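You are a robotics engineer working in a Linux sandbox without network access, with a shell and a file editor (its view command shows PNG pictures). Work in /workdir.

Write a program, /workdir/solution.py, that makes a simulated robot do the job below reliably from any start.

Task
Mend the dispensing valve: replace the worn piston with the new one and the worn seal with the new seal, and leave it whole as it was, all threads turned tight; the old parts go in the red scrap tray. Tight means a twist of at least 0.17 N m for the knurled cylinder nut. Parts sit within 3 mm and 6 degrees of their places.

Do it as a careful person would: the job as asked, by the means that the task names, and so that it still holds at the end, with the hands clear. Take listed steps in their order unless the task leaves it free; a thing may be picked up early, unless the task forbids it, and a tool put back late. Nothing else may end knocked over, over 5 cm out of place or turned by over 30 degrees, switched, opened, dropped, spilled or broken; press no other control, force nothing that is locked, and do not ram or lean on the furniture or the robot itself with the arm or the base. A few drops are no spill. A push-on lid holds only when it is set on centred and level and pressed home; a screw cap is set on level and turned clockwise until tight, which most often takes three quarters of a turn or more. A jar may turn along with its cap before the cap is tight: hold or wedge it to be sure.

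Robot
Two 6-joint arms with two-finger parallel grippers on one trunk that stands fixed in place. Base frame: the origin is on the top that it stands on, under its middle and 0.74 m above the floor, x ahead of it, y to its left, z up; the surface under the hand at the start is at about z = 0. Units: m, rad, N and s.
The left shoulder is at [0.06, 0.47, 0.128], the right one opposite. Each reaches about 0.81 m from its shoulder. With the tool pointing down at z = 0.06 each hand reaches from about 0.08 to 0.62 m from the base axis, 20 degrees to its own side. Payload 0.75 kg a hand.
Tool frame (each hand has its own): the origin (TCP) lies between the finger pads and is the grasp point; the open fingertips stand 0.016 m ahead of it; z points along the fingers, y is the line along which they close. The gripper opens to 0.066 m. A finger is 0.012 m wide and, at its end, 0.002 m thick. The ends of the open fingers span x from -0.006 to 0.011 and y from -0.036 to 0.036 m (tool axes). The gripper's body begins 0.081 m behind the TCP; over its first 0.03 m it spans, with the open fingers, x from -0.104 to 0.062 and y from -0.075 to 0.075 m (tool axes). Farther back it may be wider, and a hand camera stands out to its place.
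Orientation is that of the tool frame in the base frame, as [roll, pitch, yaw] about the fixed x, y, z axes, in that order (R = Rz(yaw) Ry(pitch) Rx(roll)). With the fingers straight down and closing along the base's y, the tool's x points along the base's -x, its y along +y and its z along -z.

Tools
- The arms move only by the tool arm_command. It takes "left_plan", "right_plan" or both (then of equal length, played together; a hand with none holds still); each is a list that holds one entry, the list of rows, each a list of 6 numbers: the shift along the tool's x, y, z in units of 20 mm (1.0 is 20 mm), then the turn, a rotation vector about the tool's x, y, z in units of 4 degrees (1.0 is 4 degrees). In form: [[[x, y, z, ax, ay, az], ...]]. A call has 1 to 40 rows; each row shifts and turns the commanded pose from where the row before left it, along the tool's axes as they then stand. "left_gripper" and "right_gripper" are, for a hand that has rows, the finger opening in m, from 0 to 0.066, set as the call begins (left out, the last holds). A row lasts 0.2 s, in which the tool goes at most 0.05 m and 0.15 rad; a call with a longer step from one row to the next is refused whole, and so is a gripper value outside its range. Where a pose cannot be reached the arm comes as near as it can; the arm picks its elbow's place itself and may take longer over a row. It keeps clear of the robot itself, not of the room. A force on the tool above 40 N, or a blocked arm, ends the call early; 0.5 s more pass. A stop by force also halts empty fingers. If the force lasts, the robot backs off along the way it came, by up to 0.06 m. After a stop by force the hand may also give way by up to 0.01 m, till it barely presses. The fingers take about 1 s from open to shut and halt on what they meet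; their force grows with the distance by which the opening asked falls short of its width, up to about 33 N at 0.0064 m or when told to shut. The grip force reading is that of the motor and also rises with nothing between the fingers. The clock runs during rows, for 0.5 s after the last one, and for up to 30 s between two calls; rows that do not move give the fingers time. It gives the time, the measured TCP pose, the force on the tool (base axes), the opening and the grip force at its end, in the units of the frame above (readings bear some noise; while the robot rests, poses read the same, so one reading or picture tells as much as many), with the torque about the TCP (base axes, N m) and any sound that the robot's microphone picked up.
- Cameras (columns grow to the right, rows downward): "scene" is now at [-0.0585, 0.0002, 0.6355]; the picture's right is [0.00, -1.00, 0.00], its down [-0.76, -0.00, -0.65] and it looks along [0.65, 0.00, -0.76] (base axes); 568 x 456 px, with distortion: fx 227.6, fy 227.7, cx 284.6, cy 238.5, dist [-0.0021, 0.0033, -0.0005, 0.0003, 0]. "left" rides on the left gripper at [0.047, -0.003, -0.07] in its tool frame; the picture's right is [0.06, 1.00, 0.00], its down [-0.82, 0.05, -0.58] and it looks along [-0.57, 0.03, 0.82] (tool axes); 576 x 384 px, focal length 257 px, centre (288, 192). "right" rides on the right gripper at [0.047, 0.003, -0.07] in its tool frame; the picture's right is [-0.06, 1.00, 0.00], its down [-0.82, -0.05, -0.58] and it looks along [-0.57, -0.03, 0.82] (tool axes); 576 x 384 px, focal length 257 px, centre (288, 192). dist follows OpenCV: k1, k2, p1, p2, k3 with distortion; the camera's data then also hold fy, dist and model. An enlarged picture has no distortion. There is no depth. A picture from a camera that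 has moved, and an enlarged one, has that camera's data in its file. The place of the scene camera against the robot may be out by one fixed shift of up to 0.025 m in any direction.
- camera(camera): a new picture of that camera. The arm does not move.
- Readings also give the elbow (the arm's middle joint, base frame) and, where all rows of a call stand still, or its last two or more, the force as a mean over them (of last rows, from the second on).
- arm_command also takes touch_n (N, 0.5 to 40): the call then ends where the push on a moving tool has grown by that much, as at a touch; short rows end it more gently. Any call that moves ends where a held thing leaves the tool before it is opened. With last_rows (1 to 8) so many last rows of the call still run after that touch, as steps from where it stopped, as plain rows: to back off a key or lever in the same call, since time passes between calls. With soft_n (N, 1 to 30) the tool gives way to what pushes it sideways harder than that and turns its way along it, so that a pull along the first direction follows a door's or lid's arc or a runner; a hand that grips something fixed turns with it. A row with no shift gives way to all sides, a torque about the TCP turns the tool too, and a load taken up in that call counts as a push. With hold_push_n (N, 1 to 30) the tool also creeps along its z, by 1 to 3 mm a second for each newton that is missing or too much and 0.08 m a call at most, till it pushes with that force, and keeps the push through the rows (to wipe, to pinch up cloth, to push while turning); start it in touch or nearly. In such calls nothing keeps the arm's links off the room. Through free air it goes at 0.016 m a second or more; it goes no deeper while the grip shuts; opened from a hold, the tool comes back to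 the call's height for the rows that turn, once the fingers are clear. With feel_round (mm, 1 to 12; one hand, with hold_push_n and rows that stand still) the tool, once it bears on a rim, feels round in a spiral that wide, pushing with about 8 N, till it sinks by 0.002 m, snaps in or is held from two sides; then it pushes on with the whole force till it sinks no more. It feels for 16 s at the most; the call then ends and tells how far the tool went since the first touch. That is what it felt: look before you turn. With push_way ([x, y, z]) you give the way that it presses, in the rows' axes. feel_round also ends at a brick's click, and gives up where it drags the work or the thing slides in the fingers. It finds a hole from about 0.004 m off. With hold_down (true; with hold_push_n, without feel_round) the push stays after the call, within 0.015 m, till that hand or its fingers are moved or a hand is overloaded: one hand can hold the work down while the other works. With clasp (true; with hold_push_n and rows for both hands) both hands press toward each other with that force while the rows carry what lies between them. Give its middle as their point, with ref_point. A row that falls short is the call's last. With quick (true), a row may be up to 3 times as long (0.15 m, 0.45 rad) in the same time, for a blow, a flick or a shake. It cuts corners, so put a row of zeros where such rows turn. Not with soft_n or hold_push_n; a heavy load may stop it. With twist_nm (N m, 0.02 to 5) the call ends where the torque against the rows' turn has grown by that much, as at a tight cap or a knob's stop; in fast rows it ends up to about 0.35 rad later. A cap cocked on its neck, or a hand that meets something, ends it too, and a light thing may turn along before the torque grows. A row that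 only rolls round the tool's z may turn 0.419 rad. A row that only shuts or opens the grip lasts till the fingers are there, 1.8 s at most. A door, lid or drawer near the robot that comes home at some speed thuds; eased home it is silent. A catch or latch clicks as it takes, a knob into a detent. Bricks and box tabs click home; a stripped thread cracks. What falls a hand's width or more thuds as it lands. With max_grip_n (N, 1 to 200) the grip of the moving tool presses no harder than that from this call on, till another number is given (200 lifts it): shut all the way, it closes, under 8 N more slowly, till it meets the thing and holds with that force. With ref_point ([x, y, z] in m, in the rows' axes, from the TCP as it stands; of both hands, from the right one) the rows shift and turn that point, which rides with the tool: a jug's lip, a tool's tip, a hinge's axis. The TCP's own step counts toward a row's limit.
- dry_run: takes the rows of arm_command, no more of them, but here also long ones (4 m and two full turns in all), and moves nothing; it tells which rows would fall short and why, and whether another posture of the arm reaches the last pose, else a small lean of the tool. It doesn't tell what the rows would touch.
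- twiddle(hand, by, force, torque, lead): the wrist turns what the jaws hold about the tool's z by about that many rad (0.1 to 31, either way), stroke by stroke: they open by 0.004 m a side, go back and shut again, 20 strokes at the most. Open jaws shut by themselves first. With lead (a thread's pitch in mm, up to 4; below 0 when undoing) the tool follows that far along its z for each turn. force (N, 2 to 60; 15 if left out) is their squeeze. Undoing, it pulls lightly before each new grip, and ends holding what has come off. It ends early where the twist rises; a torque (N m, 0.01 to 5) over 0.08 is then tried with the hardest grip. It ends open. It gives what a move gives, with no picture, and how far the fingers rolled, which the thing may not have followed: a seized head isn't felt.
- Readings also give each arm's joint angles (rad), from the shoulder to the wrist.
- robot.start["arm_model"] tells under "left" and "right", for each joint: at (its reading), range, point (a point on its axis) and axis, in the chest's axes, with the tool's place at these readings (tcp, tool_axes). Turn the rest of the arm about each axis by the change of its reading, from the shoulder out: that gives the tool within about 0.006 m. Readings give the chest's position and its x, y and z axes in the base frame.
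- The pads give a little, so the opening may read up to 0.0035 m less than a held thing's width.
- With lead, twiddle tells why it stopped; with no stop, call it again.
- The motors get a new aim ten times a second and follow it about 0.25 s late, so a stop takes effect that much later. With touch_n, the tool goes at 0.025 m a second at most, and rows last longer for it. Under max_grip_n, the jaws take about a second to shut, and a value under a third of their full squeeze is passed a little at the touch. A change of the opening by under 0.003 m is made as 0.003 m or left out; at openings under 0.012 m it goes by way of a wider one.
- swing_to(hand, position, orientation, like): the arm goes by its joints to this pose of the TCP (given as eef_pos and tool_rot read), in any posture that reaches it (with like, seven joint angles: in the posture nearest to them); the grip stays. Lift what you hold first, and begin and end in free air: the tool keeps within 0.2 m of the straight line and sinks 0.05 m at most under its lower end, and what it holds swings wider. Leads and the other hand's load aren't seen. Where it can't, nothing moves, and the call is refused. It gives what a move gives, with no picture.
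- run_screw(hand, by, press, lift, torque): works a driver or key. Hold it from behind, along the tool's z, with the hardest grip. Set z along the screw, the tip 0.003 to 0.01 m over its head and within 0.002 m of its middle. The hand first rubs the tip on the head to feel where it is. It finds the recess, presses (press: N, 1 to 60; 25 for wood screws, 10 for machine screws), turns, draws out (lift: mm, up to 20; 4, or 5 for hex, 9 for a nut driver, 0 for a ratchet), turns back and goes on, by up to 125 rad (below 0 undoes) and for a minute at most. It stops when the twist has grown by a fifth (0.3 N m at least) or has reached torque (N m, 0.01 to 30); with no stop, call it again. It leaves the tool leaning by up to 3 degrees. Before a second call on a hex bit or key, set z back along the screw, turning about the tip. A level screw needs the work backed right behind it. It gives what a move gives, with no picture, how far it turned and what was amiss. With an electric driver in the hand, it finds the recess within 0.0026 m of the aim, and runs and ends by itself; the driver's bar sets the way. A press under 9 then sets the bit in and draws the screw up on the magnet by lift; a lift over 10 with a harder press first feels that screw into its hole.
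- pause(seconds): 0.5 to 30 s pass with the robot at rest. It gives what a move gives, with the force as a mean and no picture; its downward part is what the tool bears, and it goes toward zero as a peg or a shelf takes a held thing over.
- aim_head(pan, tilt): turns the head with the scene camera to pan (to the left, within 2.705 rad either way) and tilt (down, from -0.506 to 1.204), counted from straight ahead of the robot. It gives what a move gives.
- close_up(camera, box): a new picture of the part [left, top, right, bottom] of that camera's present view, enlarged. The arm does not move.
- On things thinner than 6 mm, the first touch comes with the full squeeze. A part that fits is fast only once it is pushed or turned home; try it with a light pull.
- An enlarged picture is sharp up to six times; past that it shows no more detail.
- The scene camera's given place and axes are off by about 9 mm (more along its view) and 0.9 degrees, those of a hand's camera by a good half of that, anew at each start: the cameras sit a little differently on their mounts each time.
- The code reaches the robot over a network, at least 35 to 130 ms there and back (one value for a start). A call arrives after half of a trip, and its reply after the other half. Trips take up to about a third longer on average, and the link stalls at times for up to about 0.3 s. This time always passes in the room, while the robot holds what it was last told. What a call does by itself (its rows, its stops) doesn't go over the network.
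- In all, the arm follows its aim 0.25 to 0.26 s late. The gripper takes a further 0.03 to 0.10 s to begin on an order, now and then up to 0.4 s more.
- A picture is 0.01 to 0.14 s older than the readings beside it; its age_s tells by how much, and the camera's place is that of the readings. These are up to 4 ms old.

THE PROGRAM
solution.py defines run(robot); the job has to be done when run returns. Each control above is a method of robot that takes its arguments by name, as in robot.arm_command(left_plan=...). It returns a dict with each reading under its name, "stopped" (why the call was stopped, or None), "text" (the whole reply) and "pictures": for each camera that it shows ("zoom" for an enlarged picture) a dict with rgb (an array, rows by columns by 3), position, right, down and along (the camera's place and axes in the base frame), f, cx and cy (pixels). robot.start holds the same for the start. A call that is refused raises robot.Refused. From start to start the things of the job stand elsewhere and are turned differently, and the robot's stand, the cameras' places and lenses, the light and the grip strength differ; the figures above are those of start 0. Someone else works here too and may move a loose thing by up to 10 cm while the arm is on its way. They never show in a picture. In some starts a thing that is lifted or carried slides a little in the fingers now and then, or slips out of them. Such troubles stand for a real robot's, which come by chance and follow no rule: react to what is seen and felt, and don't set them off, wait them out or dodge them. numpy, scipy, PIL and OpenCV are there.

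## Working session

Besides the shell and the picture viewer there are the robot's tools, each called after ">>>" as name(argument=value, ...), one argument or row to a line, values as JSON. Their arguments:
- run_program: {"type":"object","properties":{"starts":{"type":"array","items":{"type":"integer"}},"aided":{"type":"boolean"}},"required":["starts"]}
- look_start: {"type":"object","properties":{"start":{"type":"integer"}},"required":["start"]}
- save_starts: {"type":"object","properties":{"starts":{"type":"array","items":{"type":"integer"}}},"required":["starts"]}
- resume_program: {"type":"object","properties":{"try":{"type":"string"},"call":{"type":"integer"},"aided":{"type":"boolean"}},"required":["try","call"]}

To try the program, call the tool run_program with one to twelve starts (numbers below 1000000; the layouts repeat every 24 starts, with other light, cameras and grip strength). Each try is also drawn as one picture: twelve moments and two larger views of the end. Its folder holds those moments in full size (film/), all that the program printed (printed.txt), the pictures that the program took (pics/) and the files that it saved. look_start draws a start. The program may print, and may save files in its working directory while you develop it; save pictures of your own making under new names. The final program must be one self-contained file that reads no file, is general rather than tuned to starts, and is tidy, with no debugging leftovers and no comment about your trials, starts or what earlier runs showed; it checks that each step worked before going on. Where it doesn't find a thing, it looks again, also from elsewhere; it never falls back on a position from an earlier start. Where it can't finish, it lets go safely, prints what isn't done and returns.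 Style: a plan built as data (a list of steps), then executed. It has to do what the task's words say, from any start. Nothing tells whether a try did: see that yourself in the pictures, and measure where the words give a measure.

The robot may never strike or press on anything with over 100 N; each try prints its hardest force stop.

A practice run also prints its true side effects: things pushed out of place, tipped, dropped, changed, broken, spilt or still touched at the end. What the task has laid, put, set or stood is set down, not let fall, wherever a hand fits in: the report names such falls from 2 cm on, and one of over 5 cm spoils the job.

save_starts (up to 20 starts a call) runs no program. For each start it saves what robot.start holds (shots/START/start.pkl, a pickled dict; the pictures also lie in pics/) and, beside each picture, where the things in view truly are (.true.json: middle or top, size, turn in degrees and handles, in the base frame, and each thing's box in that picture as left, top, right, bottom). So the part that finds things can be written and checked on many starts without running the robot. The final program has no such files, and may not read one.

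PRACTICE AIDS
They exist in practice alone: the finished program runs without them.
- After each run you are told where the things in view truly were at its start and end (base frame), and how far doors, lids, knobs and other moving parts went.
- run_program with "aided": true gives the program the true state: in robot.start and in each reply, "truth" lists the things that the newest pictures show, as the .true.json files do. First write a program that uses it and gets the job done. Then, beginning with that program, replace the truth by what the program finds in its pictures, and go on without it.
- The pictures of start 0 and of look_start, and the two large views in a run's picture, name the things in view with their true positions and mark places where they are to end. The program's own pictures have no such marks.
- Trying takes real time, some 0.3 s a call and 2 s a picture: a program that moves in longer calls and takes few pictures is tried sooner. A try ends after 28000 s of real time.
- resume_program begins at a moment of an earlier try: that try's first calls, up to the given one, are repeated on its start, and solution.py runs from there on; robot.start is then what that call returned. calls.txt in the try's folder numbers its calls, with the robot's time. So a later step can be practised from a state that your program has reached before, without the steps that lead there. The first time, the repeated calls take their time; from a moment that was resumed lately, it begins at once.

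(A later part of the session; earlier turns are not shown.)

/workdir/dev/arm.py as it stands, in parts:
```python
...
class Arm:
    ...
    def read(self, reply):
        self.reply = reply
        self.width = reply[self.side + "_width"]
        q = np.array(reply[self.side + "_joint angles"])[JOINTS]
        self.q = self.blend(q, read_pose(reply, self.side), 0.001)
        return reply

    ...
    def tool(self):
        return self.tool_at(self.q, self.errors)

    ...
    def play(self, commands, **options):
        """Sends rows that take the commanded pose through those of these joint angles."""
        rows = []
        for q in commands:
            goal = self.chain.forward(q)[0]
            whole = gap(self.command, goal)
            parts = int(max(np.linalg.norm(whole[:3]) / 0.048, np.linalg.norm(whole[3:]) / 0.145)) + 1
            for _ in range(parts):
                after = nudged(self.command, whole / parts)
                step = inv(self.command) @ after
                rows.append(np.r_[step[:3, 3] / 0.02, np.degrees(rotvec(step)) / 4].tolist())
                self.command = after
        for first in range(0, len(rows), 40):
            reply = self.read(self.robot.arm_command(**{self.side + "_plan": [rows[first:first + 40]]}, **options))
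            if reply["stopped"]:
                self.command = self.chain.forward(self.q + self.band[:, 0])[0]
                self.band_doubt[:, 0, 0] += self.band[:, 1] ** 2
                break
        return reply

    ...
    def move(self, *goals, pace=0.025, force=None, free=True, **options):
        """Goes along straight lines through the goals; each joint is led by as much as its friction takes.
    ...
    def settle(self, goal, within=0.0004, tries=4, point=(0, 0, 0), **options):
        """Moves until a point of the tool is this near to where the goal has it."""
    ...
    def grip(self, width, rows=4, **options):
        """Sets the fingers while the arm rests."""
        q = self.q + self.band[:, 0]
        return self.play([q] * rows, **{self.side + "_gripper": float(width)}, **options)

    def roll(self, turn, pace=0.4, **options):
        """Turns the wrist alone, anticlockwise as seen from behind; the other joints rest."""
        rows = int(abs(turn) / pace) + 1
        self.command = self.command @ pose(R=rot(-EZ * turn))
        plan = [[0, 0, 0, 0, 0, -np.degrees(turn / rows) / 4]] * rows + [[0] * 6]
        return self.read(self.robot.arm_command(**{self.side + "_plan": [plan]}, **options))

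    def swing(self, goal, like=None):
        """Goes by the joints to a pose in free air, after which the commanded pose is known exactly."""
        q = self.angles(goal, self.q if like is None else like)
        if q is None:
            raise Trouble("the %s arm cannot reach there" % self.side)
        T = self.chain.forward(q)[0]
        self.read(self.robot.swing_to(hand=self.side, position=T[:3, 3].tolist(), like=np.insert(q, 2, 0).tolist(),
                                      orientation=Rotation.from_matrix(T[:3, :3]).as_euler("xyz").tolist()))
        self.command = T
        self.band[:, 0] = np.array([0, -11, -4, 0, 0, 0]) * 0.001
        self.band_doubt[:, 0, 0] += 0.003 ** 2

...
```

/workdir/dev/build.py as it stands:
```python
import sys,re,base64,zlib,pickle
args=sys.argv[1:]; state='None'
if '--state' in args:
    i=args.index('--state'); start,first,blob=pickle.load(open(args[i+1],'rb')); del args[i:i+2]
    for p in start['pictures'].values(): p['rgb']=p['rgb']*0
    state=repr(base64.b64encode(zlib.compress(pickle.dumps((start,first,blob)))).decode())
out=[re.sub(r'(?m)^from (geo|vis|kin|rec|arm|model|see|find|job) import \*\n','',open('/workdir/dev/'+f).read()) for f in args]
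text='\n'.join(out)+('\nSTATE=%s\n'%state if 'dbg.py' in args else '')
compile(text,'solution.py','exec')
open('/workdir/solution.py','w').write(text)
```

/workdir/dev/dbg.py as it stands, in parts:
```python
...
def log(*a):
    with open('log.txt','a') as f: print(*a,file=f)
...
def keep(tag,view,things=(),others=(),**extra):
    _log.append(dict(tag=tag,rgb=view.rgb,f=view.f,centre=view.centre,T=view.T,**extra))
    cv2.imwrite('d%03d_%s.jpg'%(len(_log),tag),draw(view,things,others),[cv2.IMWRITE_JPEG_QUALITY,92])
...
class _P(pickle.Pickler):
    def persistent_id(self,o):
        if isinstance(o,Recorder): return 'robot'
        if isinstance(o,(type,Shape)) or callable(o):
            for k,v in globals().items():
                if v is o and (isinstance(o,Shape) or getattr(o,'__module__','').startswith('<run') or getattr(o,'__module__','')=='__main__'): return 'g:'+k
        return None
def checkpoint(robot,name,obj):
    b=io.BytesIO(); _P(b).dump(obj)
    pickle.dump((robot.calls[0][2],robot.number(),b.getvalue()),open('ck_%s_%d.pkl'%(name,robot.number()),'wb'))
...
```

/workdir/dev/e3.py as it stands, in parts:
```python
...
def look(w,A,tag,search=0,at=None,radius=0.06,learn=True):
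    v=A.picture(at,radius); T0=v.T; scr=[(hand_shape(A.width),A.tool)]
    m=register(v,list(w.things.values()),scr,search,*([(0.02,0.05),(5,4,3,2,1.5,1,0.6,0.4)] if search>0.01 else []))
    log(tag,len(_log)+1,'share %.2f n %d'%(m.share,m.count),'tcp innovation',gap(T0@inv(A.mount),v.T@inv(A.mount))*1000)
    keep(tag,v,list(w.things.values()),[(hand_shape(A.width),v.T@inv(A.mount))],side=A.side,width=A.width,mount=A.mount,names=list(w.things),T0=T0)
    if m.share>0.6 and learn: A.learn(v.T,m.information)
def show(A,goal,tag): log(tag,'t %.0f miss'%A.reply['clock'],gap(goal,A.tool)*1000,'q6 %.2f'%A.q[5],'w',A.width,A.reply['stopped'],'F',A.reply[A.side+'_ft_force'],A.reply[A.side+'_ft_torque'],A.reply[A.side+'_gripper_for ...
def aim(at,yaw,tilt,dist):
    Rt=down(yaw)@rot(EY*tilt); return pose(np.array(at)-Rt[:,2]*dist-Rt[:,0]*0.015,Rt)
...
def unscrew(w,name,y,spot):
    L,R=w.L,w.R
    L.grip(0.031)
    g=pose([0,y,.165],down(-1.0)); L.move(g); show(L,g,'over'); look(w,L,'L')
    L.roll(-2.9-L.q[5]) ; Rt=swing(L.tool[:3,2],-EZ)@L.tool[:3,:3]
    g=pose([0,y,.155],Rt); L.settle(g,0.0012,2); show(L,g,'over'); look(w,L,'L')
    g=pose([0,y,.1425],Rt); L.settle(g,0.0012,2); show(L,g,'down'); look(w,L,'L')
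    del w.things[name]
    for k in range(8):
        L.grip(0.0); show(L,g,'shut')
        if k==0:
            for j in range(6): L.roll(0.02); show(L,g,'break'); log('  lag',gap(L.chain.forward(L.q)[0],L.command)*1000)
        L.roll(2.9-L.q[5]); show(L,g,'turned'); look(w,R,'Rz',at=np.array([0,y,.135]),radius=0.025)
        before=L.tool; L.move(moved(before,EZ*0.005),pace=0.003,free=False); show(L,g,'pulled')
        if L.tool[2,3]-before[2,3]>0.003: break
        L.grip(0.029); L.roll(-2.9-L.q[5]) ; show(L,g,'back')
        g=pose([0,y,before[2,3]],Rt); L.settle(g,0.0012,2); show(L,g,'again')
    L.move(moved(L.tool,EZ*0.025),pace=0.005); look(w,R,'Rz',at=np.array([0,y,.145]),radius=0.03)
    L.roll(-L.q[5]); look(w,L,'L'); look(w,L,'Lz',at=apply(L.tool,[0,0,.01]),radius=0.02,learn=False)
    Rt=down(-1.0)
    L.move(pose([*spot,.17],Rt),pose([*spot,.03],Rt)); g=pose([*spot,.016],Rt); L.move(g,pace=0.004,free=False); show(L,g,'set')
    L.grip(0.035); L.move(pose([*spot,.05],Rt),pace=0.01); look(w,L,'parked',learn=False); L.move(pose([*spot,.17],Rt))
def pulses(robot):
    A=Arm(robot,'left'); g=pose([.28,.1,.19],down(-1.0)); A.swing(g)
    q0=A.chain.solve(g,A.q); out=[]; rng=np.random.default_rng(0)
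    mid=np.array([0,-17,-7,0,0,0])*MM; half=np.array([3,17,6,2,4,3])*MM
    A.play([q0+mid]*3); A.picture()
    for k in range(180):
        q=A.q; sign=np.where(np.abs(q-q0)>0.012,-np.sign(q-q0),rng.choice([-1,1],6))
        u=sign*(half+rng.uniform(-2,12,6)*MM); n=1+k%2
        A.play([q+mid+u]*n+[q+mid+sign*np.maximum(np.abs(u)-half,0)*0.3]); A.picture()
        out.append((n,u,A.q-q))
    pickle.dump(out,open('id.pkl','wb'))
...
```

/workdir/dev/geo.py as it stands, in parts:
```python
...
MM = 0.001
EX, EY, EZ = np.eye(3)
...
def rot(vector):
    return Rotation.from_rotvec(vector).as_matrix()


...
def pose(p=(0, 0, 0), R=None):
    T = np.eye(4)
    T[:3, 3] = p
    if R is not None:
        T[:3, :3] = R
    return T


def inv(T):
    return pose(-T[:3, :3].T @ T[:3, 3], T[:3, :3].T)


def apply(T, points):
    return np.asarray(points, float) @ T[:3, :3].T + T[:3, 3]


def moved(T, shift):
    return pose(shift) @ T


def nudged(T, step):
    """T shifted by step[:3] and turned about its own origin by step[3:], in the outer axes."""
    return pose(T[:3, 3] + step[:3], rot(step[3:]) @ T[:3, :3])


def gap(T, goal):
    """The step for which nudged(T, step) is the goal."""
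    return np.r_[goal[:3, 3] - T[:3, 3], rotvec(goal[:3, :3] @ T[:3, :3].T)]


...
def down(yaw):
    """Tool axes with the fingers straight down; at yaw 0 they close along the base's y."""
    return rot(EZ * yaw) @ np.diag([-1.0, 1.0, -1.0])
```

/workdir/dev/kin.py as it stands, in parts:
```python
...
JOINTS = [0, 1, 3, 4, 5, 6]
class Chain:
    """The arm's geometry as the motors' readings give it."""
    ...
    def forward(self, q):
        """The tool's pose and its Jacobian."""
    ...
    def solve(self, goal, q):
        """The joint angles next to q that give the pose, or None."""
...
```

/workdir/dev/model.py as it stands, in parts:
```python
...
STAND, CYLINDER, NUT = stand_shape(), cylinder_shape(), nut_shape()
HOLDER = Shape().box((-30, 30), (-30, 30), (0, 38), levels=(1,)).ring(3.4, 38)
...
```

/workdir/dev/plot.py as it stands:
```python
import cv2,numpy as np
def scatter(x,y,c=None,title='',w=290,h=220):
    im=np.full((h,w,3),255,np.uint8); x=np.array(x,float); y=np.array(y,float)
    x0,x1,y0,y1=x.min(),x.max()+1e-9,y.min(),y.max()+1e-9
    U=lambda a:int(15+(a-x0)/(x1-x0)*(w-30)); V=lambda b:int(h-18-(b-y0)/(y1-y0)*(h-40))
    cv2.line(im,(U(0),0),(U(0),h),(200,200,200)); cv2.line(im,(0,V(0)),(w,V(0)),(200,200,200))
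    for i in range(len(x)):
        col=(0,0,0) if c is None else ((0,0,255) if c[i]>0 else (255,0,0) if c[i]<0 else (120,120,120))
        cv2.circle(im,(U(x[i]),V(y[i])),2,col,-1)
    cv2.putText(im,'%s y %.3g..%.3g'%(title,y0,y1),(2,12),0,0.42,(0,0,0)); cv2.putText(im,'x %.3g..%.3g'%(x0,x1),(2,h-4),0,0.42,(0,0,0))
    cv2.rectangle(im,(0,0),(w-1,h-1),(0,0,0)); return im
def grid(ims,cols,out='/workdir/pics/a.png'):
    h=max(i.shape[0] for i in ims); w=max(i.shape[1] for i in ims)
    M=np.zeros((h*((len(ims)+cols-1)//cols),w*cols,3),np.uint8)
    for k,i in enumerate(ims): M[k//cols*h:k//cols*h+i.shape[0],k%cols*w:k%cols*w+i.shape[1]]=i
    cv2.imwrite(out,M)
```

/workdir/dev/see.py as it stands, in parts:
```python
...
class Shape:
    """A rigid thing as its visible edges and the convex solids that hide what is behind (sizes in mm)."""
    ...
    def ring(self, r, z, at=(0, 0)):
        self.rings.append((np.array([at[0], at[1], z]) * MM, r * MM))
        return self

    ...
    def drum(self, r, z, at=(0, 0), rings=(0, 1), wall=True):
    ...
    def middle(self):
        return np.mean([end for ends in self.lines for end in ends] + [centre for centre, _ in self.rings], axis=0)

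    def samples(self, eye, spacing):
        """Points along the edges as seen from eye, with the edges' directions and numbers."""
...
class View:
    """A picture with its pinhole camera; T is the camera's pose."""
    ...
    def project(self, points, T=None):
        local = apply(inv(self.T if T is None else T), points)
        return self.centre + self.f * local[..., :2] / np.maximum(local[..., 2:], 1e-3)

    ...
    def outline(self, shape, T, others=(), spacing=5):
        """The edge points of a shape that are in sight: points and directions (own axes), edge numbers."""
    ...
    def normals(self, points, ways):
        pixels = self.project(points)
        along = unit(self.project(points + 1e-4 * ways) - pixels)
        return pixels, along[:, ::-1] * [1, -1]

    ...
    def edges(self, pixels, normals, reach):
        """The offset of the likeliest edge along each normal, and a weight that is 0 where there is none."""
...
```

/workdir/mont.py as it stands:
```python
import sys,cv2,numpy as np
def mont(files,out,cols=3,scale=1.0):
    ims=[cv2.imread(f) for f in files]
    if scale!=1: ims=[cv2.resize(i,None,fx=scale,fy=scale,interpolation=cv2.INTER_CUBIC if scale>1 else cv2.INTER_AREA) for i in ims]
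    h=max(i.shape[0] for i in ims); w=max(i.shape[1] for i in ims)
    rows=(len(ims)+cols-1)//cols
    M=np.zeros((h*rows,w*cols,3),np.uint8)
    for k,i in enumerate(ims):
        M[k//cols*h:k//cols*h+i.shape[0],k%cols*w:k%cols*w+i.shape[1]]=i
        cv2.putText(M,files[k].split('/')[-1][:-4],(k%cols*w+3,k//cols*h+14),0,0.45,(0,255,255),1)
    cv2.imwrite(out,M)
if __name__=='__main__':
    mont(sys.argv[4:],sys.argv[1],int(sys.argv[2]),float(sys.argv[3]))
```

View /workdir/pics/a.png

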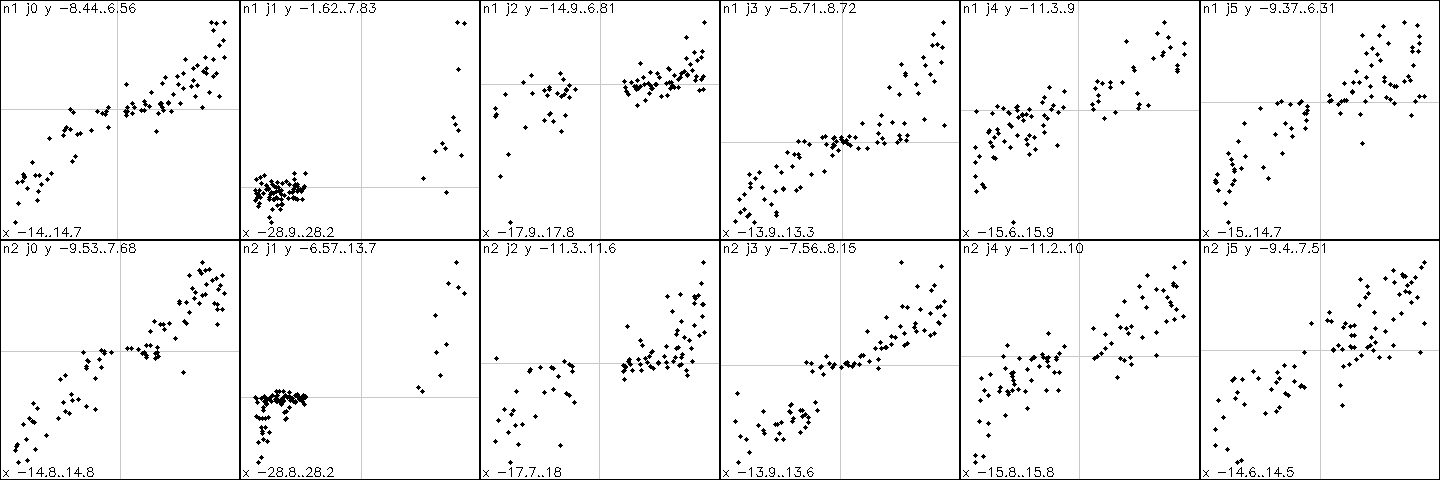

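View /workdir/pics/b.png

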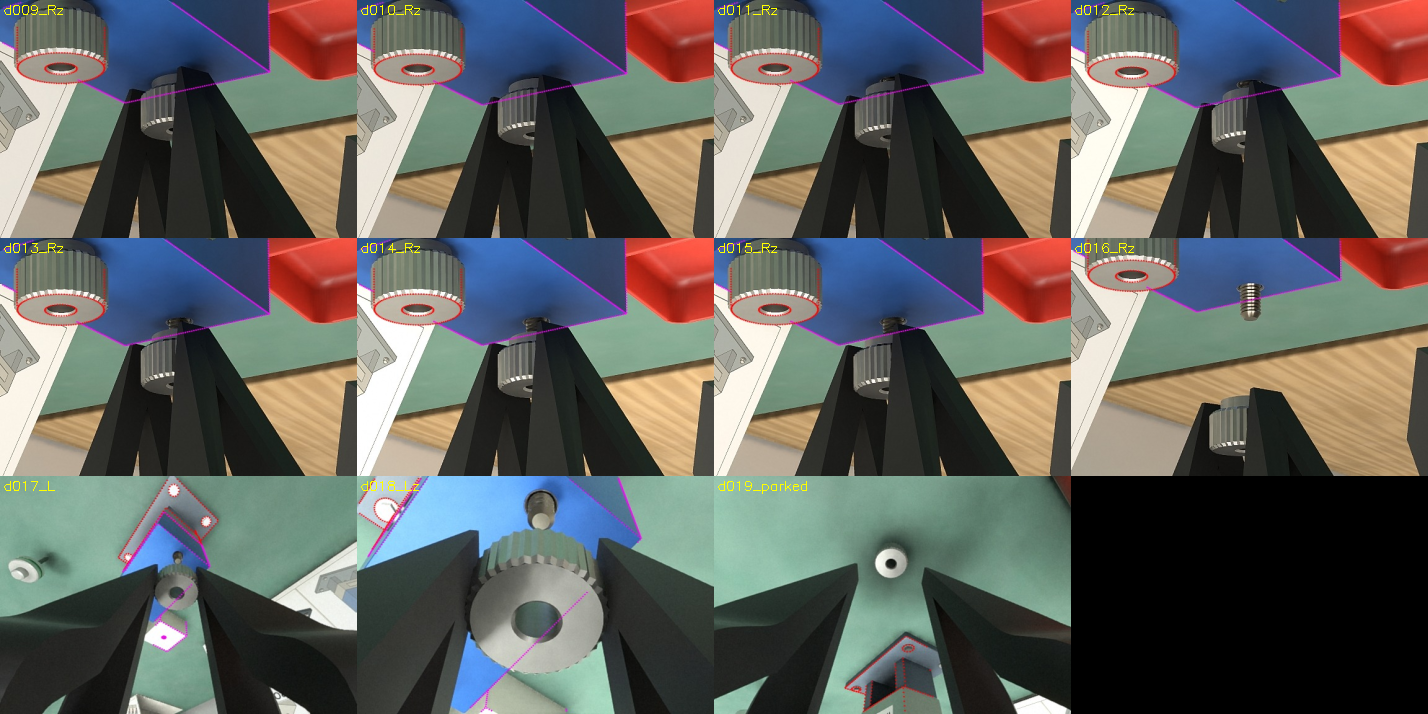

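```bash
cd /workdir/dev
python3 - <<'E'
s=open('e3.py').read()
s=s[:s.index('def pulses(robot)')]
s=s.replace("""        if k==0:
            for j in range(6): L.roll(0.02); show(L,g,'break'); log('  lag',gap(L.chain.forward(L.q)[0],L.command)*1000)
""","").replace("; look(w,R,'Rz',at=np.array([0,y,.135]),radius=0.025)","").replace("        before=L.tool; L.move(","        before=L.tool\n        if k>3: L.move(").replace("range(8)","range(9)")
s+='''
def survey(w,tag,z,radius=0.04):
    L,R=w.L,w.R
    L.grip(0.066)
    for yaw,tilt,d in ((-1.57,-0.0,0.09),(-1.0,-0.5,0.12),(-0.2,-0.6,0.12),(-0.4,-1.0,0.13),(-1.9,-0.8,0.13)):
        g=aim([0,0,z],yaw,tilt,d+max(0,0.1-z))
        try: L.move(g)
        except Trouble: log('unreachable',yaw,tilt); continue
        look(w,L,tag,0.004); look(w,L,tag+'z',at=np.array([0,0,z]),radius=radius,learn=False)
    look(w,R,tag+'R',at=np.array([0,0,z]),radius=radius,learn=False)
    L.move(pose([0,0,.19],down(-1.2)))
def go(robot,w):
    L,R=w.L,w.R
    unscrew(w,'n2',-.029,(-.14,.09)); checkpoint(robot,'n2',w)
    Rt=down(-np.pi/2); L.grip(0.062)
    g=pose([0,0,.16],Rt); L.move(moved(g,EZ*.02),g); look(w,L,'L'); look(w,L,'Lz',at=np.array([0,0.02,.124]),radius=0.03,learn=False)
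    g=pose([0,0,.115],Rt); L.move(g,pace=0.01); L.settle(g,0.001,2); show(L,g,'cyl'); look(w,L,'L')
    L.grip(0); show(L,g,'shut'); look(w,L,'L'); del w.things['cyl']
    for z in (.125,.15,.2):
        g=pose([0,0,z],Rt); L.move(g,pace=0.005,free=z>.19); show(L,g,'lift'); look(w,L,'L',learn=False); look(w,R,'Rz',at=np.array([0,0,.12]),radius=0.06)
    L.move(pose([.1,.12,.2],Rt),pose([.1,.12,.06],Rt)); g=pose([.1,.12,.041],Rt); show(L,g,'pre'); L.move(g,pace=0.004,free=False); show(L,g,'set')
    L.grip(0.064); L.move(pose([.1,.12,.10],Rt),pace=0.01); look(w,L,'parked',learn=False); L.move(pose([.1,.12,.19],Rt))
    survey(w,'all',0.1); checkpoint(robot,'cyl',w)
'''
open('e3.py','w').write(s)
E
python3 build.py geo.py kin.py see.py model.py arm.py dbg.py e3.py --state ../runs/014_start1/ck_n1_91.pkl
```

```text
(no output)
```

>>> resume_program(
  try="runs/014_start1",
  call=91,
)

```text
start 1: the program ran to its end; ended at 322 s after 94 calls; force stops 0; side effects: none; picture: runs/015_start1/film.png
truly, at the start (base frame, m): new seal middle [0.459, 0.02, 0.011], turned -155.0 degrees; new piston middle [0.177, -0.088, 0.029], turned 90.0 degrees; blue air cylinder middle [0.3, 0.05, 0.098], turned -90.0 degrees; knurled cylinder nut middle [0.3, 0.079, 0.131], turned -90.0 degrees; knurled cylinder nut middle [0.3, 0.021, 0.131], turned -90.0 degrees; scrap top [0.3, 0.315, 0.004], turned -90.0 degrees; red scrap tray middle [0.3, 0.315, 0.014], turned -90.0 degrees; black valve coil middle [0.251, -0.385, 0.016], turned -90.0 degrees; blue valve coil middle [0.343, -0.385, 0.016], turned -90.0 degrees; manifold bar middle [0.272, -0.6, 0.035], turned -90.0 degrees; knurled coil nut middle [0.435, -0.466, 0.007], turned -90.0 degrees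; blue valve coil middle [0.251, -0.323, 0.016], turned -90.0 degrees; black valve coil middle [0.343, -0.323, 0.016], turned -90.0 degrees; knurled coil nut middle [0.435, -0.408, 0.007], turned -90.0 degrees; knurled coil nut middle [0.435, -0.35, 0.007], turned -90.0 degrees; valve leaflet middle [0.606, 0.123, 0.133], turned -91.0 degrees
truly, at the end (base frame, m): new seal middle [0.459, 0.02, 0.011], turned -155.0 degrees; new piston middle [0.177, -0.088, 0.029], turned 90.0 degrees; yellow return spring middle [0.3, 0.05, 0.108], turned -90.0 degrees; blue air cylinder middle [0.402, 0.171, 0.026], turned -90.0 degrees; knurled cylinder nut middle [0.201, 0.171, 0.007], turned -114.0 degrees; knurled cylinder nut middle [0.16, 0.139, 0.007], turned -115.0 degrees; worn piston middle [0.3, 0.05, 0.079], turned -90.0 degrees; worn seal middle [0.3, 0.05, 0.073], turned -90.0 degrees; scrap top [0.3, 0.315, 0.004], turned -90.0 degrees; piston holder middle [0.4, -0.085, 0.019], turned -90.0 degrees; blue valve coil middle [0.251, -0.323, 0.016], turned -90.0 degrees; red scrap tray middle [0.3, 0.315, 0.014], turned -90.0 degrees; valve leaflet middle [0.606, 0.123, 0.133], turned -91.0 degrees; black valve coil middle [0.343, -0.323, 0.016], turned -90.0 degrees; black valve coil middle [0.251, -0.385, 0.016], turned -90.0 degrees; blue valve coil middle [0.343, -0.385, 0.016], turned -90.0 degrees
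```

```bash
cd /workdir; ls runs/015_start1 | tr '\n' ' '; grep -A40 '^cyl' runs/015_start1/log.txt | cut -c1-170; grep -E '^(pulled|turned)' runs/015_start1/log.txt | cut -c1-80; python3 mont.py pics/a.png 3 0.85 $(ls runs/015_start1/d*.jpg | tail -12)
```

```text
calls.pkl calls.txt ck_cyl_185.pkl ck_n2_146.pkl d001_L.jpg d002_L.jpg d003_L.jpg d004_Rz.jpg d005_L.jpg d006_Lz.jpg d007_parked.jpg d008_L.jpg d009_Lz.jpg d010_L.jpg d011_L.jpg d012_L.jpg d013_Rz.jpg d014_L.jpg d015_Rz.jpg d016_L.jpg d017_Rz.jpg d018_parked.jpg d019_all.jpg d020_allz.jpg d021_all.jpg d022_allz.jpg d023_all.jpg d024_allz.jpg d025_all.jpg d026_allz.jpg d027_allR.jpg film film.png log.txt pics printed.txt solution.py views.pkl cyl t 280 miss [-0.26 -0.47 -0.71  0.48 -1.17  0.98] q6 -0.57 w 0.0625 None F [5.6, -9.9, 1.9] [0.19, 0.05, 0.01] 0.1 
L 10 share 0.90 n 280 tcp innovation [-0.23  0.27 -0.15  0.19  0.53 -1.27]
shut t 281 miss [-0.58 -0.18 -0.85  0.8  -1.64 -0.39] q6 -0.57 w 0.0477 None F [0.0, 0.8, -0.2] [-0.16, -0.01, 0.02] 33.7 
L 11 share 0.90 n 247 tcp innovation [ 0.07 -0.03  0.   -0.1   0.49  0.15]
lift t 284 miss [-0.53  0.19 -3.48  4.67  3.94  0.35] q6 -0.58 w 0.0477 None F [2.0, -4.8, -4.1] [0.07, -0.04, -0.02] 32.5 
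L 12 share 0.32 n 165 tcp innovation [-0.71 -0.4  -0.23  7.62 -5.55  0.87]
Rz 13 share 0.38 n 102 tcp innovation [-1.76 -1.33  0.34  0.79 -2.98 -2.9 ]
lift t 287 miss [-0.46 -0.07 -8.48 13.83  5.35  2.6 ] q6 -0.57 w 0.0477 None F [8.7, -13.9, -0.4] [0.3, 0.04, -0.08] 32.8 
L 14 share 0.21 n 189 tcp innovation [ 0.11 -0.39 -0.04  3.58 -0.36  0.57]
Rz 15 share 0.65 n 102 tcp innovation [ 0.56 -0.4   0.37 -1.08  2.56  2.99]
lift t 291 miss [-0.35  0.61 -7.11 13.58  8.95  2.75] q6 -0.57 w 0.0477 None F [-5.3, 9.6, -10.4] [-0.27, -0.15, 0.04] 33.1 
L 16 share 0.21 n 164 tcp innovation [-0.01 -0.93  0.    6.02 -1.32  0.69]
Rz 17 share 0.71 n 102 tcp innovation [ 0.25 -0.28  0.42 -0.81  2.69  0.64]
pre t 295 miss [-0.13 -1.01 21.57 -4.23 -0.23 -0.75] q6 -0.91 w 0.0477 None F [2.6, -2.0, -1.4] [0.16, 0.2, -0.05] 33.1 
set t 298 miss [ 1.14  1.02  1.74  1.83 -6.67  3.75] q6 -0.90 w 0.0477 None F [-1.4, 1.1, 0.4] [0.21, 0.14, 0.04] 33.7 
parked 18 share 0.90 n 147 tcp innovation [-0.08  0.11  0.18  2.77 -2.59  0.64]
all 19 share 0.93 n 158 tcp innovation [ 0.09 -0.34  0.49  1.82  0.31  1.48]
allz 20 share 0.96 n 311 tcp innovation [-0.14 -0.77 -0.16  4.52 -1.08 -0.75]
all 21 share 0.85 n 132 tcp innovation [-0.06 -0.5  -0.61 -1.22 -0.52 -2.87]
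allz 22 share 0.71 n 243 tcp innovation [ 0.08 -0.87 -0.45  2.65 -1.46 -3.26]
all 23 share 0.83 n 132 tcp innovation [ 0.52  0.22  0.02 -1.66  2.26 -0.5 ]
allz 24 share 0.58 n 216 tcp innovation [-0.42  0.26  0.22 -1.06 -0.94 -2.13]
all 25 share 0.88 n 95 tcp innovation [ 0.96  0.56 -0.42 -4.96  2.57 -3.52]
allz 26 share 0.66 n 245 tcp innovation [-0.12 -0.1   0.03  2.74 -1.62 -1.72]
unreachable -1.9 -0.8
allR 27 share 0.74 n 155 tcp innovation [-0.25 -0.57  1.01 -1.59  3.18 -1.63]
turned t 175 miss [  -0.08   -0.49    2.28   -1.73   -0.82 -491.08] q6 2.89 w 0.
turned t 185 miss [  -0.06   -0.31    0.32   -1.61   -3.16 -488.89] q6 2.89 w 0.
turned t 195 miss [  -0.17    0.09    1.81    0.08   -4.1  -487.53] q6 2.89 w 0.
turned t 206 miss [  -0.46    0.4     1.6     0.98   -3.22 -494.51] q6 2.89 w 0.
turned t 218 miss [  -0.21    0.68    0.76   -0.3     1.16 -486.7 ] q6 2.89 w 0.
pulled t 220 miss [  -0.11    0.66    0.84    3.84    3.94 -489.58] q6 2.89 w 0.
turned t 234 miss [   0.09   -0.67    1.98   -2.84   -0.65 -487.9 ] q6 2.89 w 0.
pulled t 236 miss [   0.08   -0.74    2.06    4.38    6.39 -487.49] q6 2.89 w 0.
turned t 250 miss [   0.2    -0.66   -0.61   -0.38    1.22 -487.29] q6 2.89 w 0.
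pulled t 252 miss [   0.2    -0.37    2.99    1.14    2.18 -487.41] q6 2.89 w 0.
```

View /workdir/pics/a.png

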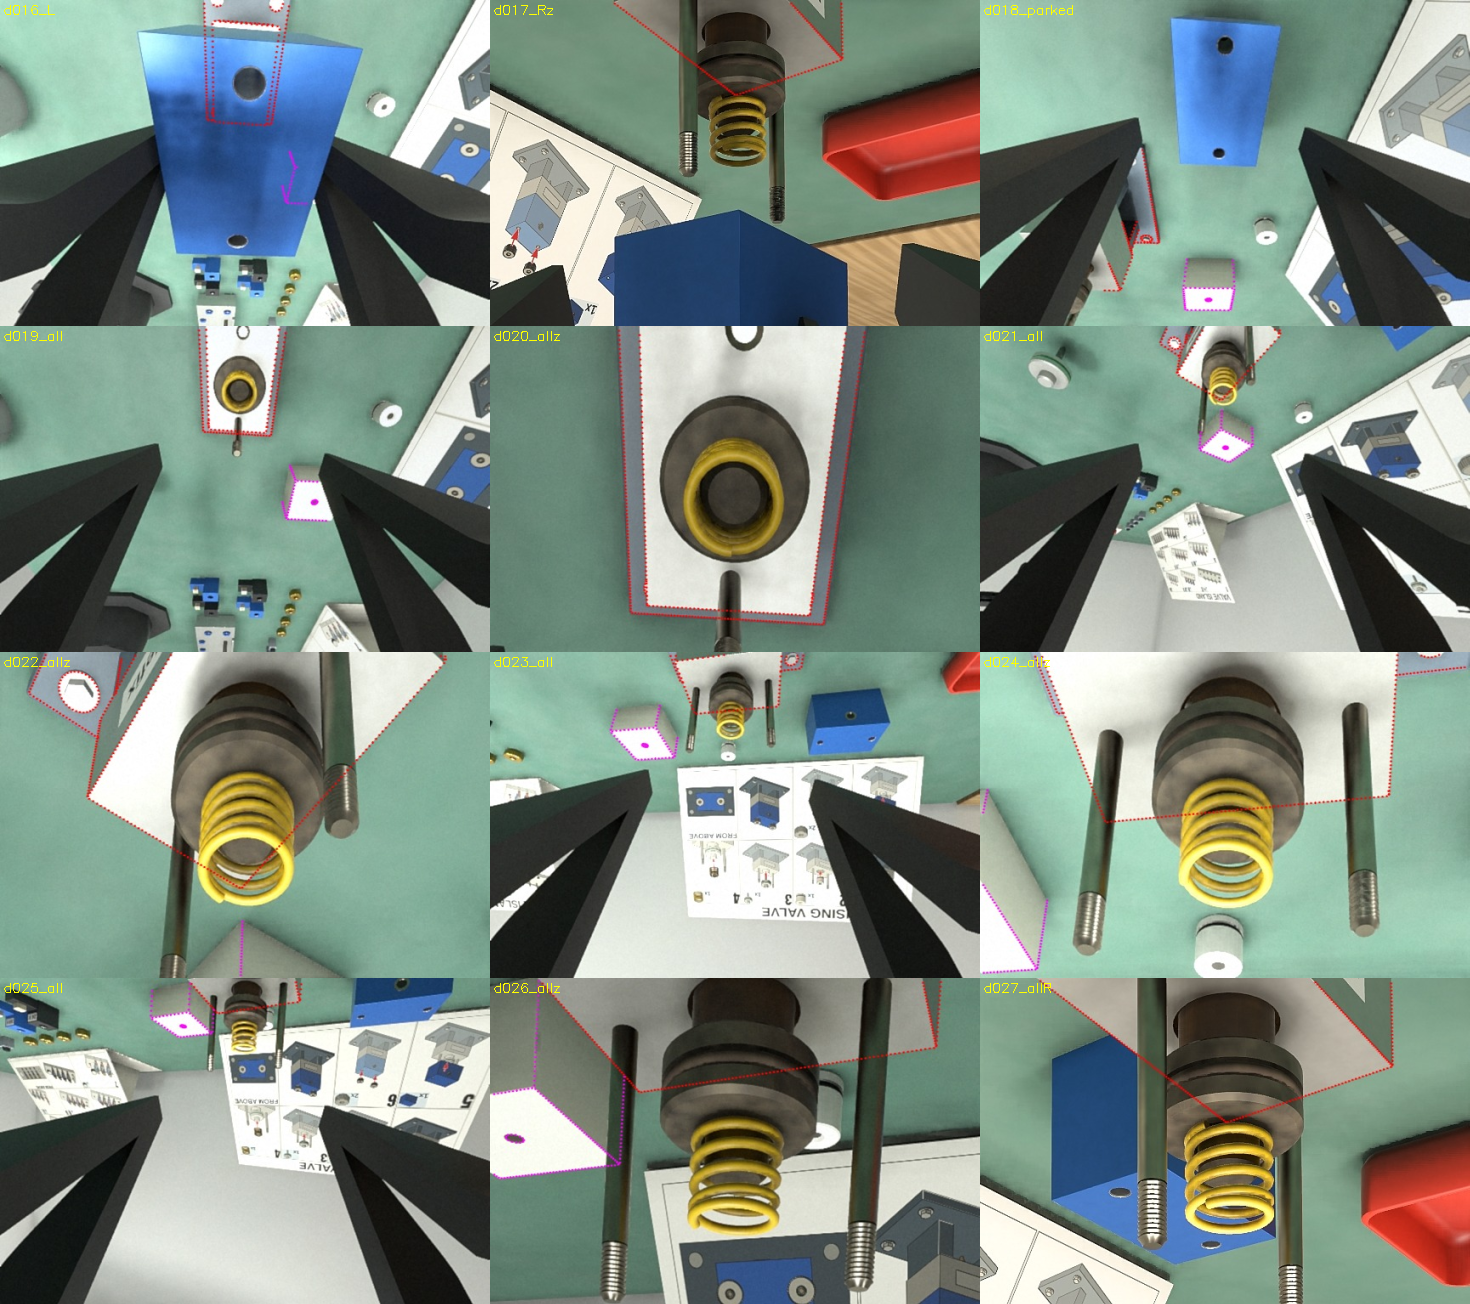

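```bash
cd /workdir/dev
cat > dims.py <<'E'
"""dev: fit dimensions (and per-view camera poses) to saved views."""
from model import *
import pickle
np.set_printoptions(precision=2,suppress=True,linewidth=200)
def load(run):
    out=[]
    for d in pickle.load(open(f'/workdir/runs/{run}/views.pkl','rb')):
        T=d['T']; v=View(dict(rgb=d['rgb'],f=d['f'],cx=d['centre'][0]+.5,cy=d['centre'][1]+.5,right=T[:3,0],down=T[:3,1],along=T[:3,2],position=T[:3,3])); v.info=d; out.append(v)
    return out
def draw(view, things, others=(), scale=1, spacing=4):
    im=cv2.resize(view.rgb[:,:,::-1],None,fx=scale,fy=scale,interpolation=cv2.INTER_CUBIC)
    for i,(shape,T) in enumerate(things):
        p,w,_=view.outline(shape,T,[t for j,t in enumerate(things) if j!=i]+list(others),spacing)
        for u in view.project(apply(T,p)):
            u=(u+0.5)*scale-0.5
            cv2.circle(im,(int(round(u[0]*16)),int(round(u[1]*16))),12,[(0,0,255),(255,0,255),(255,255,0)][i%3],-1,cv2.LINE_AA,4)
    return im
def adjust(views,make,P,reaches=(1.5,1,0.7,0.5,0.35,0.3),cams=(0.001,0.005),sig=2.0,screens=lambda v:()):
    """make(P)-> list of (shape,T)."""
    names=list(P); P0=dict(P); P=dict(P); n=len(names); T0=[v.T for v in views]
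    for reach in reaches:
        things=make(P); pert=[make({**P,k:P[k]+1e-3}) for k in names]
        H=np.zeros((n+6*len(views),)*2); g=np.zeros(len(H)); tot=[]
        for iv,v in enumerate(views):
            for it,(shape,T) in enumerate(things):
                eye=apply(inv(T),v.T[:3,3]); sp=4*np.linalg.norm(eye-shape.middle())/v.f
                pts,ways,_=shape.samples(eye,sp); vis,_,_=v.outline(shape,T,[t for j,t in enumerate(things) if j!=it]+list(screens(v)),4)
                S={p.tobytes() for p in vis}; keep=np.array([p.tobytes() in S for p in pts])
                if keep.sum()<3: continue
                W=apply(T,pts[keep]); px,nr=v.normals(W,ways[keep]@T[:3,:3].T)
                scale=v.f/np.linalg.norm(W.mean(0)-v.T[:3,3]); span=max(reach*MM*scale,1.5)
                off,wt=v.edges(px,nr,span); J=np.zeros((len(px),len(H)))
                for k,th in enumerate(pert):
                    s2,T2=th[it]; p2=s2.samples(apply(inv(T2),v.T[:3,3]),sp)[0]
                    if len(p2)==len(pts): J[:,k]=np.sum((v.project(apply(T2,p2[keep]))-px)*nr,1)/1e-3
                for k in range(6): J[:,n+6*iv+k]=np.sum((v.project(W,nudged(v.T,np.eye(6)[k]*1e-6))-px)*nr,1)/1e-6
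                w=wt/(1+(3*off/span)**2); H+=J.T@(w[:,None]*J); g+=J.T@(w*off); tot+=list((wt>0)&(np.abs(off)<max(.7,.25*MM*scale)))
        pr=np.r_[np.full(n,sig),np.tile(np.repeat(cams,3),len(views))]**-2
        x0=np.r_[[P[k]-P0[k] for k in names],np.concatenate([gap(a,v.T) for a,v in zip(T0,views)])]
        C=np.linalg.inv(H+np.diag(pr)); x=C@(g-pr*x0)
        for k,d in zip(names,x): P[k]+=d
        for iv,v in enumerate(views): v.T=nudged(v.T,x[n+6*iv:n+6*iv+6])
    print('share %.2f'%np.mean(tot),', '.join('%s %.2f(%.2f)'%(k,P[k],C[i,i]**.5) for i,k in enumerate(names)))
    return P
E
cat > t8.py <<'E'
from dims import *
from plot import grid
V=load('015_start1'); views=[V[i-1] for i in (19,20,21,22,23,24,25,26,27,17)]
def make(p):
    st=Shape()
    for s in (-1,1): st.drum(p['sr'],(72,p['sz']),(0,s*p['sy']),rings=(0,)).ring(p['tr'],p['tz'],(0,s*p['sy']))
    seal=Shape().drum(p['er'],(72,84),rings=()).ring(p['br'],72)
    pis=Shape().drum(p['pr'],(p['p0'],p['p1'])).ring(p['pr'],p['g0']).ring(p['pr'],p['g1']).drum(p['bo'],(p['p1'],p['bz']),rings=(1,),wall=False)
    spr=Shape().drum(p['wr'],(99,p['wz']),rings=(1,))
    I=np.eye(4)
    return [(STAND,I),(st,I),(seal,I),(pis,I),(spr,I),(HOLDER,pose([.1,-.135,0]))]
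P=dict(sr=2.5,sz=130,sy=29,tr=1.4,tz=133,er=10.5,br=11.2,pr=16.5,p0=84,p1=98,g0=89,g1=93,bo=6,bz=108,wr=10,wz=118)
P=adjust(views,make,P,reaches=(2,2,1.5,1,0.7,0.5,0.35,0.3))
grid([draw(views[i],make(P),scale=1.3) for i in (3,5,7,8)],2)
E
python3 t8.py
```

```text
share 0.85 sr 2.93(0.01), sz 130.00(2.00), sy 29.07(0.01), tr 1.88(0.03), tz 133.18(0.05), er 11.06(0.05), br 12.23(0.02), pr 17.05(0.01), p0 84.71(0.03), p1 96.69(0.03), g0 88.98(0.03), g1 92.46(0.04), bo 6.00(2.00), bz 108.00(2.00), wr 9.94(0.02), wz 117.11(0.04)
```

View /workdir/pics/a.png

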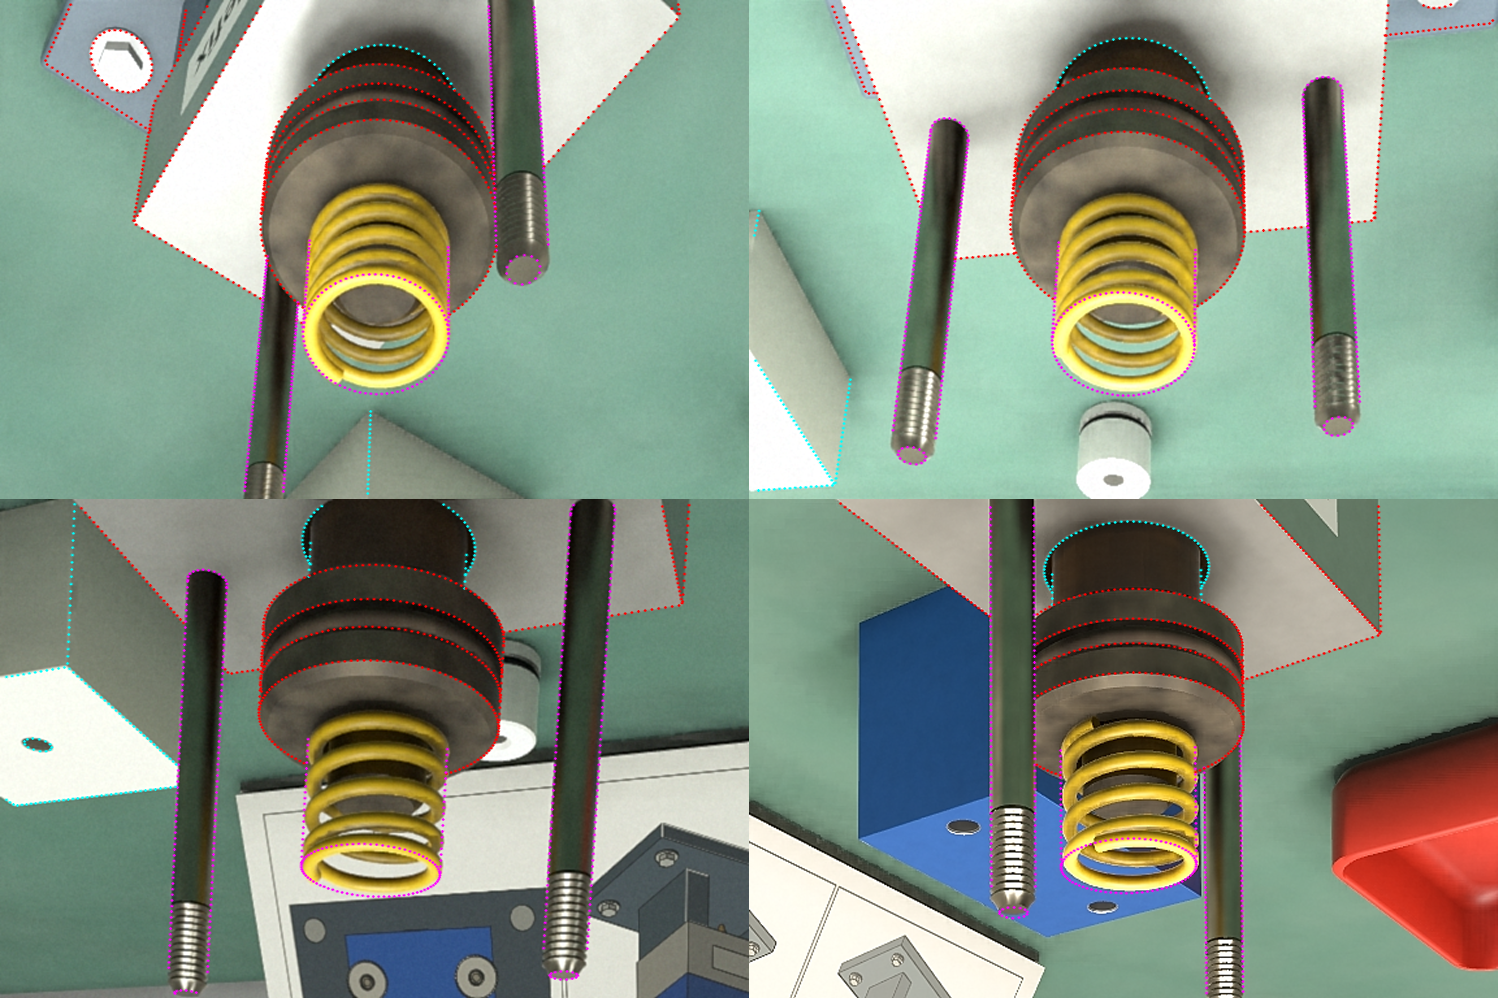

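```bash
cd /workdir/dev
cat > t9.py <<'E'
from kin import *
import pickle,sys
np.set_printoptions(precision=1,suppress=True,linewidth=200)
def replay(runs,side='left'):
    out=[]; cmd=None
    for run in runs:
        C=pickle.load(open(f'../runs/{run}/calls.pkl','rb'))
        if cmd is None: ch=Chain(C[0][2],side); cmd=ch.tool.copy()
        for name,kw,r,dt in C[1:]:
            if name=='swing_to' and kw['hand']==side: cmd=pose(kw['position'],Rotation.from_euler('xyz',kw['orientation']).as_matrix())
            if name=='arm_command' and side+'_plan' in kw:
                q=np.array(r[side+'_joint angles'])[JOINTS]; cs=[]
                for row in kw[side+'_plan'][0]:
                    cmd=cmd@pose(np.array(row[:3])*.02,rot(np.radians(np.array(row[3:])*4))); cs.append(cmd)
                out.append((r['clock'],q,cs,r,ch))
    return out
if __name__=='__main__':
    O=replay(['014_start1','015_start1']); last=0
    for t,q,cs,r,ch in O:
        if t>272:
            a=ch.solve(cs[-1],q); b=ch.solve(cs[max(-len(cs),-2)],q)
            print('%.1f dt %.1f rows %d'%(t,t-last,len(cs)),'z %.0f'%(r['left_eef_pos'][2]*1000),'lead-q',(b-q)*1000,'last-q',(a-q)*1000,r['stopped'],[x for x in r['text'].split('\n') if not x.startswith(('left_','right_','chest','head','clock'))])
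        last=t
E
python3 t9.py
```

```text
275.1 dt 3.1 rows 13 z 158 lead-q [ -1.1 -11.1  11.1  -0.6 -10.3  -6.4] last-q [  0.4 -23.2   7.8   1.   -8.6  -4.5] None ["left joints allow a turn about the tool's z of: [2.443, -3.491]"]
278.0 dt 2.9 rows 10 z 115 lead-q [  0.7 -11.5   8.4   2.9  -6.7  -0.3] last-q [ -0.8 -23.6   5.    1.4  -4.9  -2.2] None ["left joints allow a turn about the tool's z of: [2.443, -3.491]"]
279.7 dt 1.7 rows 6 z 115 lead-q [ -4.7 -47.   -0.9  -0.9  -0.4  -3.1] last-q [ -3.4 -34.9   2.5   0.6  -2.2  -5.1] None ["left joints allow a turn about the tool's z of: [2.443, -3.491]"]
281.2 dt 1.5 rows 4 z 115 lead-q [ -3.  -29.5   2.    2.2  -3.7  -5.4] last-q [ -3.  -29.5   2.    2.2  -3.7  -5.4] None ["left joints allow a turn about the tool's z of: [2.443, -3.491]"]
283.5 dt 2.3 rows 8 z 123 lead-q [ -3.7 -51.5  -4.3   2.2   2.3  -6.9] last-q [ -2.1 -39.2  -0.9   0.9   0.3  -5. ] None ["left joints allow a turn about the tool's z of: [2.443, -3.491]"]
286.6 dt 3.1 rows 11 z 143 lead-q [ -1.2 -61.2  -7.8   1.6   4.6  -9.3] last-q [ -2.8 -48.9  -4.3   2.8   2.5  -9.3] None ["left joints allow a turn about the tool's z of: [2.443, -3.491]"]
290.7 dt 4.1 rows 17 z 194 lead-q [ -3.7 -20.  -12.    2.2   0.7  -9.2] last-q [ -2.1 -32.3  -8.6   0.9  -1.4  -7.3] None ["left joints allow a turn about the tool's z of: [2.443, -3.491]"]
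295.1 dt 4.4 rows 18 z 64 lead-q [ -4.3 -15.6   3.8  -0.9  -9.1  -1.9] last-q [ -2.7 -27.6   0.2  -2.2  -7.   -3.9] None ["left joints allow a turn about the tool's z of: [2.094, -3.84]"]
297.9 dt 2.8 rows 11 z 44 lead-q [ -3.8 -12.    2.4   2.3  -9.4  -7.3] last-q [ -2.2 -24.   -1.3   3.5  -7.2  -9.3] None ["left joints allow a turn about the tool's z of: [2.094, -3.84]"]
299.3 dt 1.4 rows 4 z 44 lead-q [ -3.3 -31.5  -2.2   3.6  -4.5  -9.5] last-q [ -3.3 -31.5  -2.2   3.6  -4.5  -9.5] None ["left joints allow a turn about the tool's z of: [2.094, -3.84]"]
302.0 dt 2.7 rows 11 z 103 lead-q [ -4.8 -45.2  -6.5   2.9   0.9  -8.4] last-q [ -3.2 -33.1  -2.8   1.7  -1.2  -6.4] None ["left joints allow a turn about the tool's z of: [2.094, -3.84]"]
304.5 dt 2.5 rows 9 z 194 lead-q [ -2.  -34.9 -13.6   2.5   2.4  -8.9] last-q [ -2.  -23.1  -9.9   1.3   0.   -6.9] None ["left joints allow a turn about the tool's z of: [2.094, -3.84]"]
305.9 dt 1.4 rows 4 z 194 lead-q [ -2.1 -18.6  -7.9   0.7  -1.1  -5.9] last-q [ -2.1 -18.6  -7.9   0.7  -1.1  -5.9] None ["left joints allow a turn about the tool's z of: [2.094, -3.84]"]
308.9 dt 3.0 rows 12 z 190 lead-q [  2.3 -10.5  -8.    2.7   3.    0.1] last-q [  0.7 -22.3  -4.3   1.5   0.6  -2. ] None ["left joints allow a turn about the tool's z of: [2.443, -3.491]"]
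311.9 dt 3.0 rows 11 z 214 lead-q [  0.3 -38.3   1.3   3.5  -1.2  -2.4] last-q [ -1.4 -26.8  -2.5   4.7   1.2  -4.6] None ["left joints allow a turn about the tool's z of: [2.967, -2.967]"]
315.1 dt 3.2 rows 12 z 201 lead-q [  2.7 -11.4  -5.1  -8.2  -2.3   0.7] last-q [  1.1 -22.9  -1.4  -7.   -4.7  -1.5] None ["left joints allow a turn about the tool's z of: [4.189, -1.745]"]
317.9 dt 2.8 rows 9 z 181 lead-q [  5.1 -35.5   5.5  -7.4  -1.6   1. ] last-q [  3.5 -24.    1.8  -6.2   0.8  -1.1] None ["left joints allow a turn about the tool's z of: [4.712, -1.222]"]
322.1 dt 4.2 rows 16 z 188 lead-q [-1.6 -6.8 -7.2  0.5 -1.5 -2.3] last-q [  0.  -18.2  -3.4  -0.7  -3.8  -0.2] None ["left joints allow a turn about the tool's z of: [2.793, -3.142]"]
```

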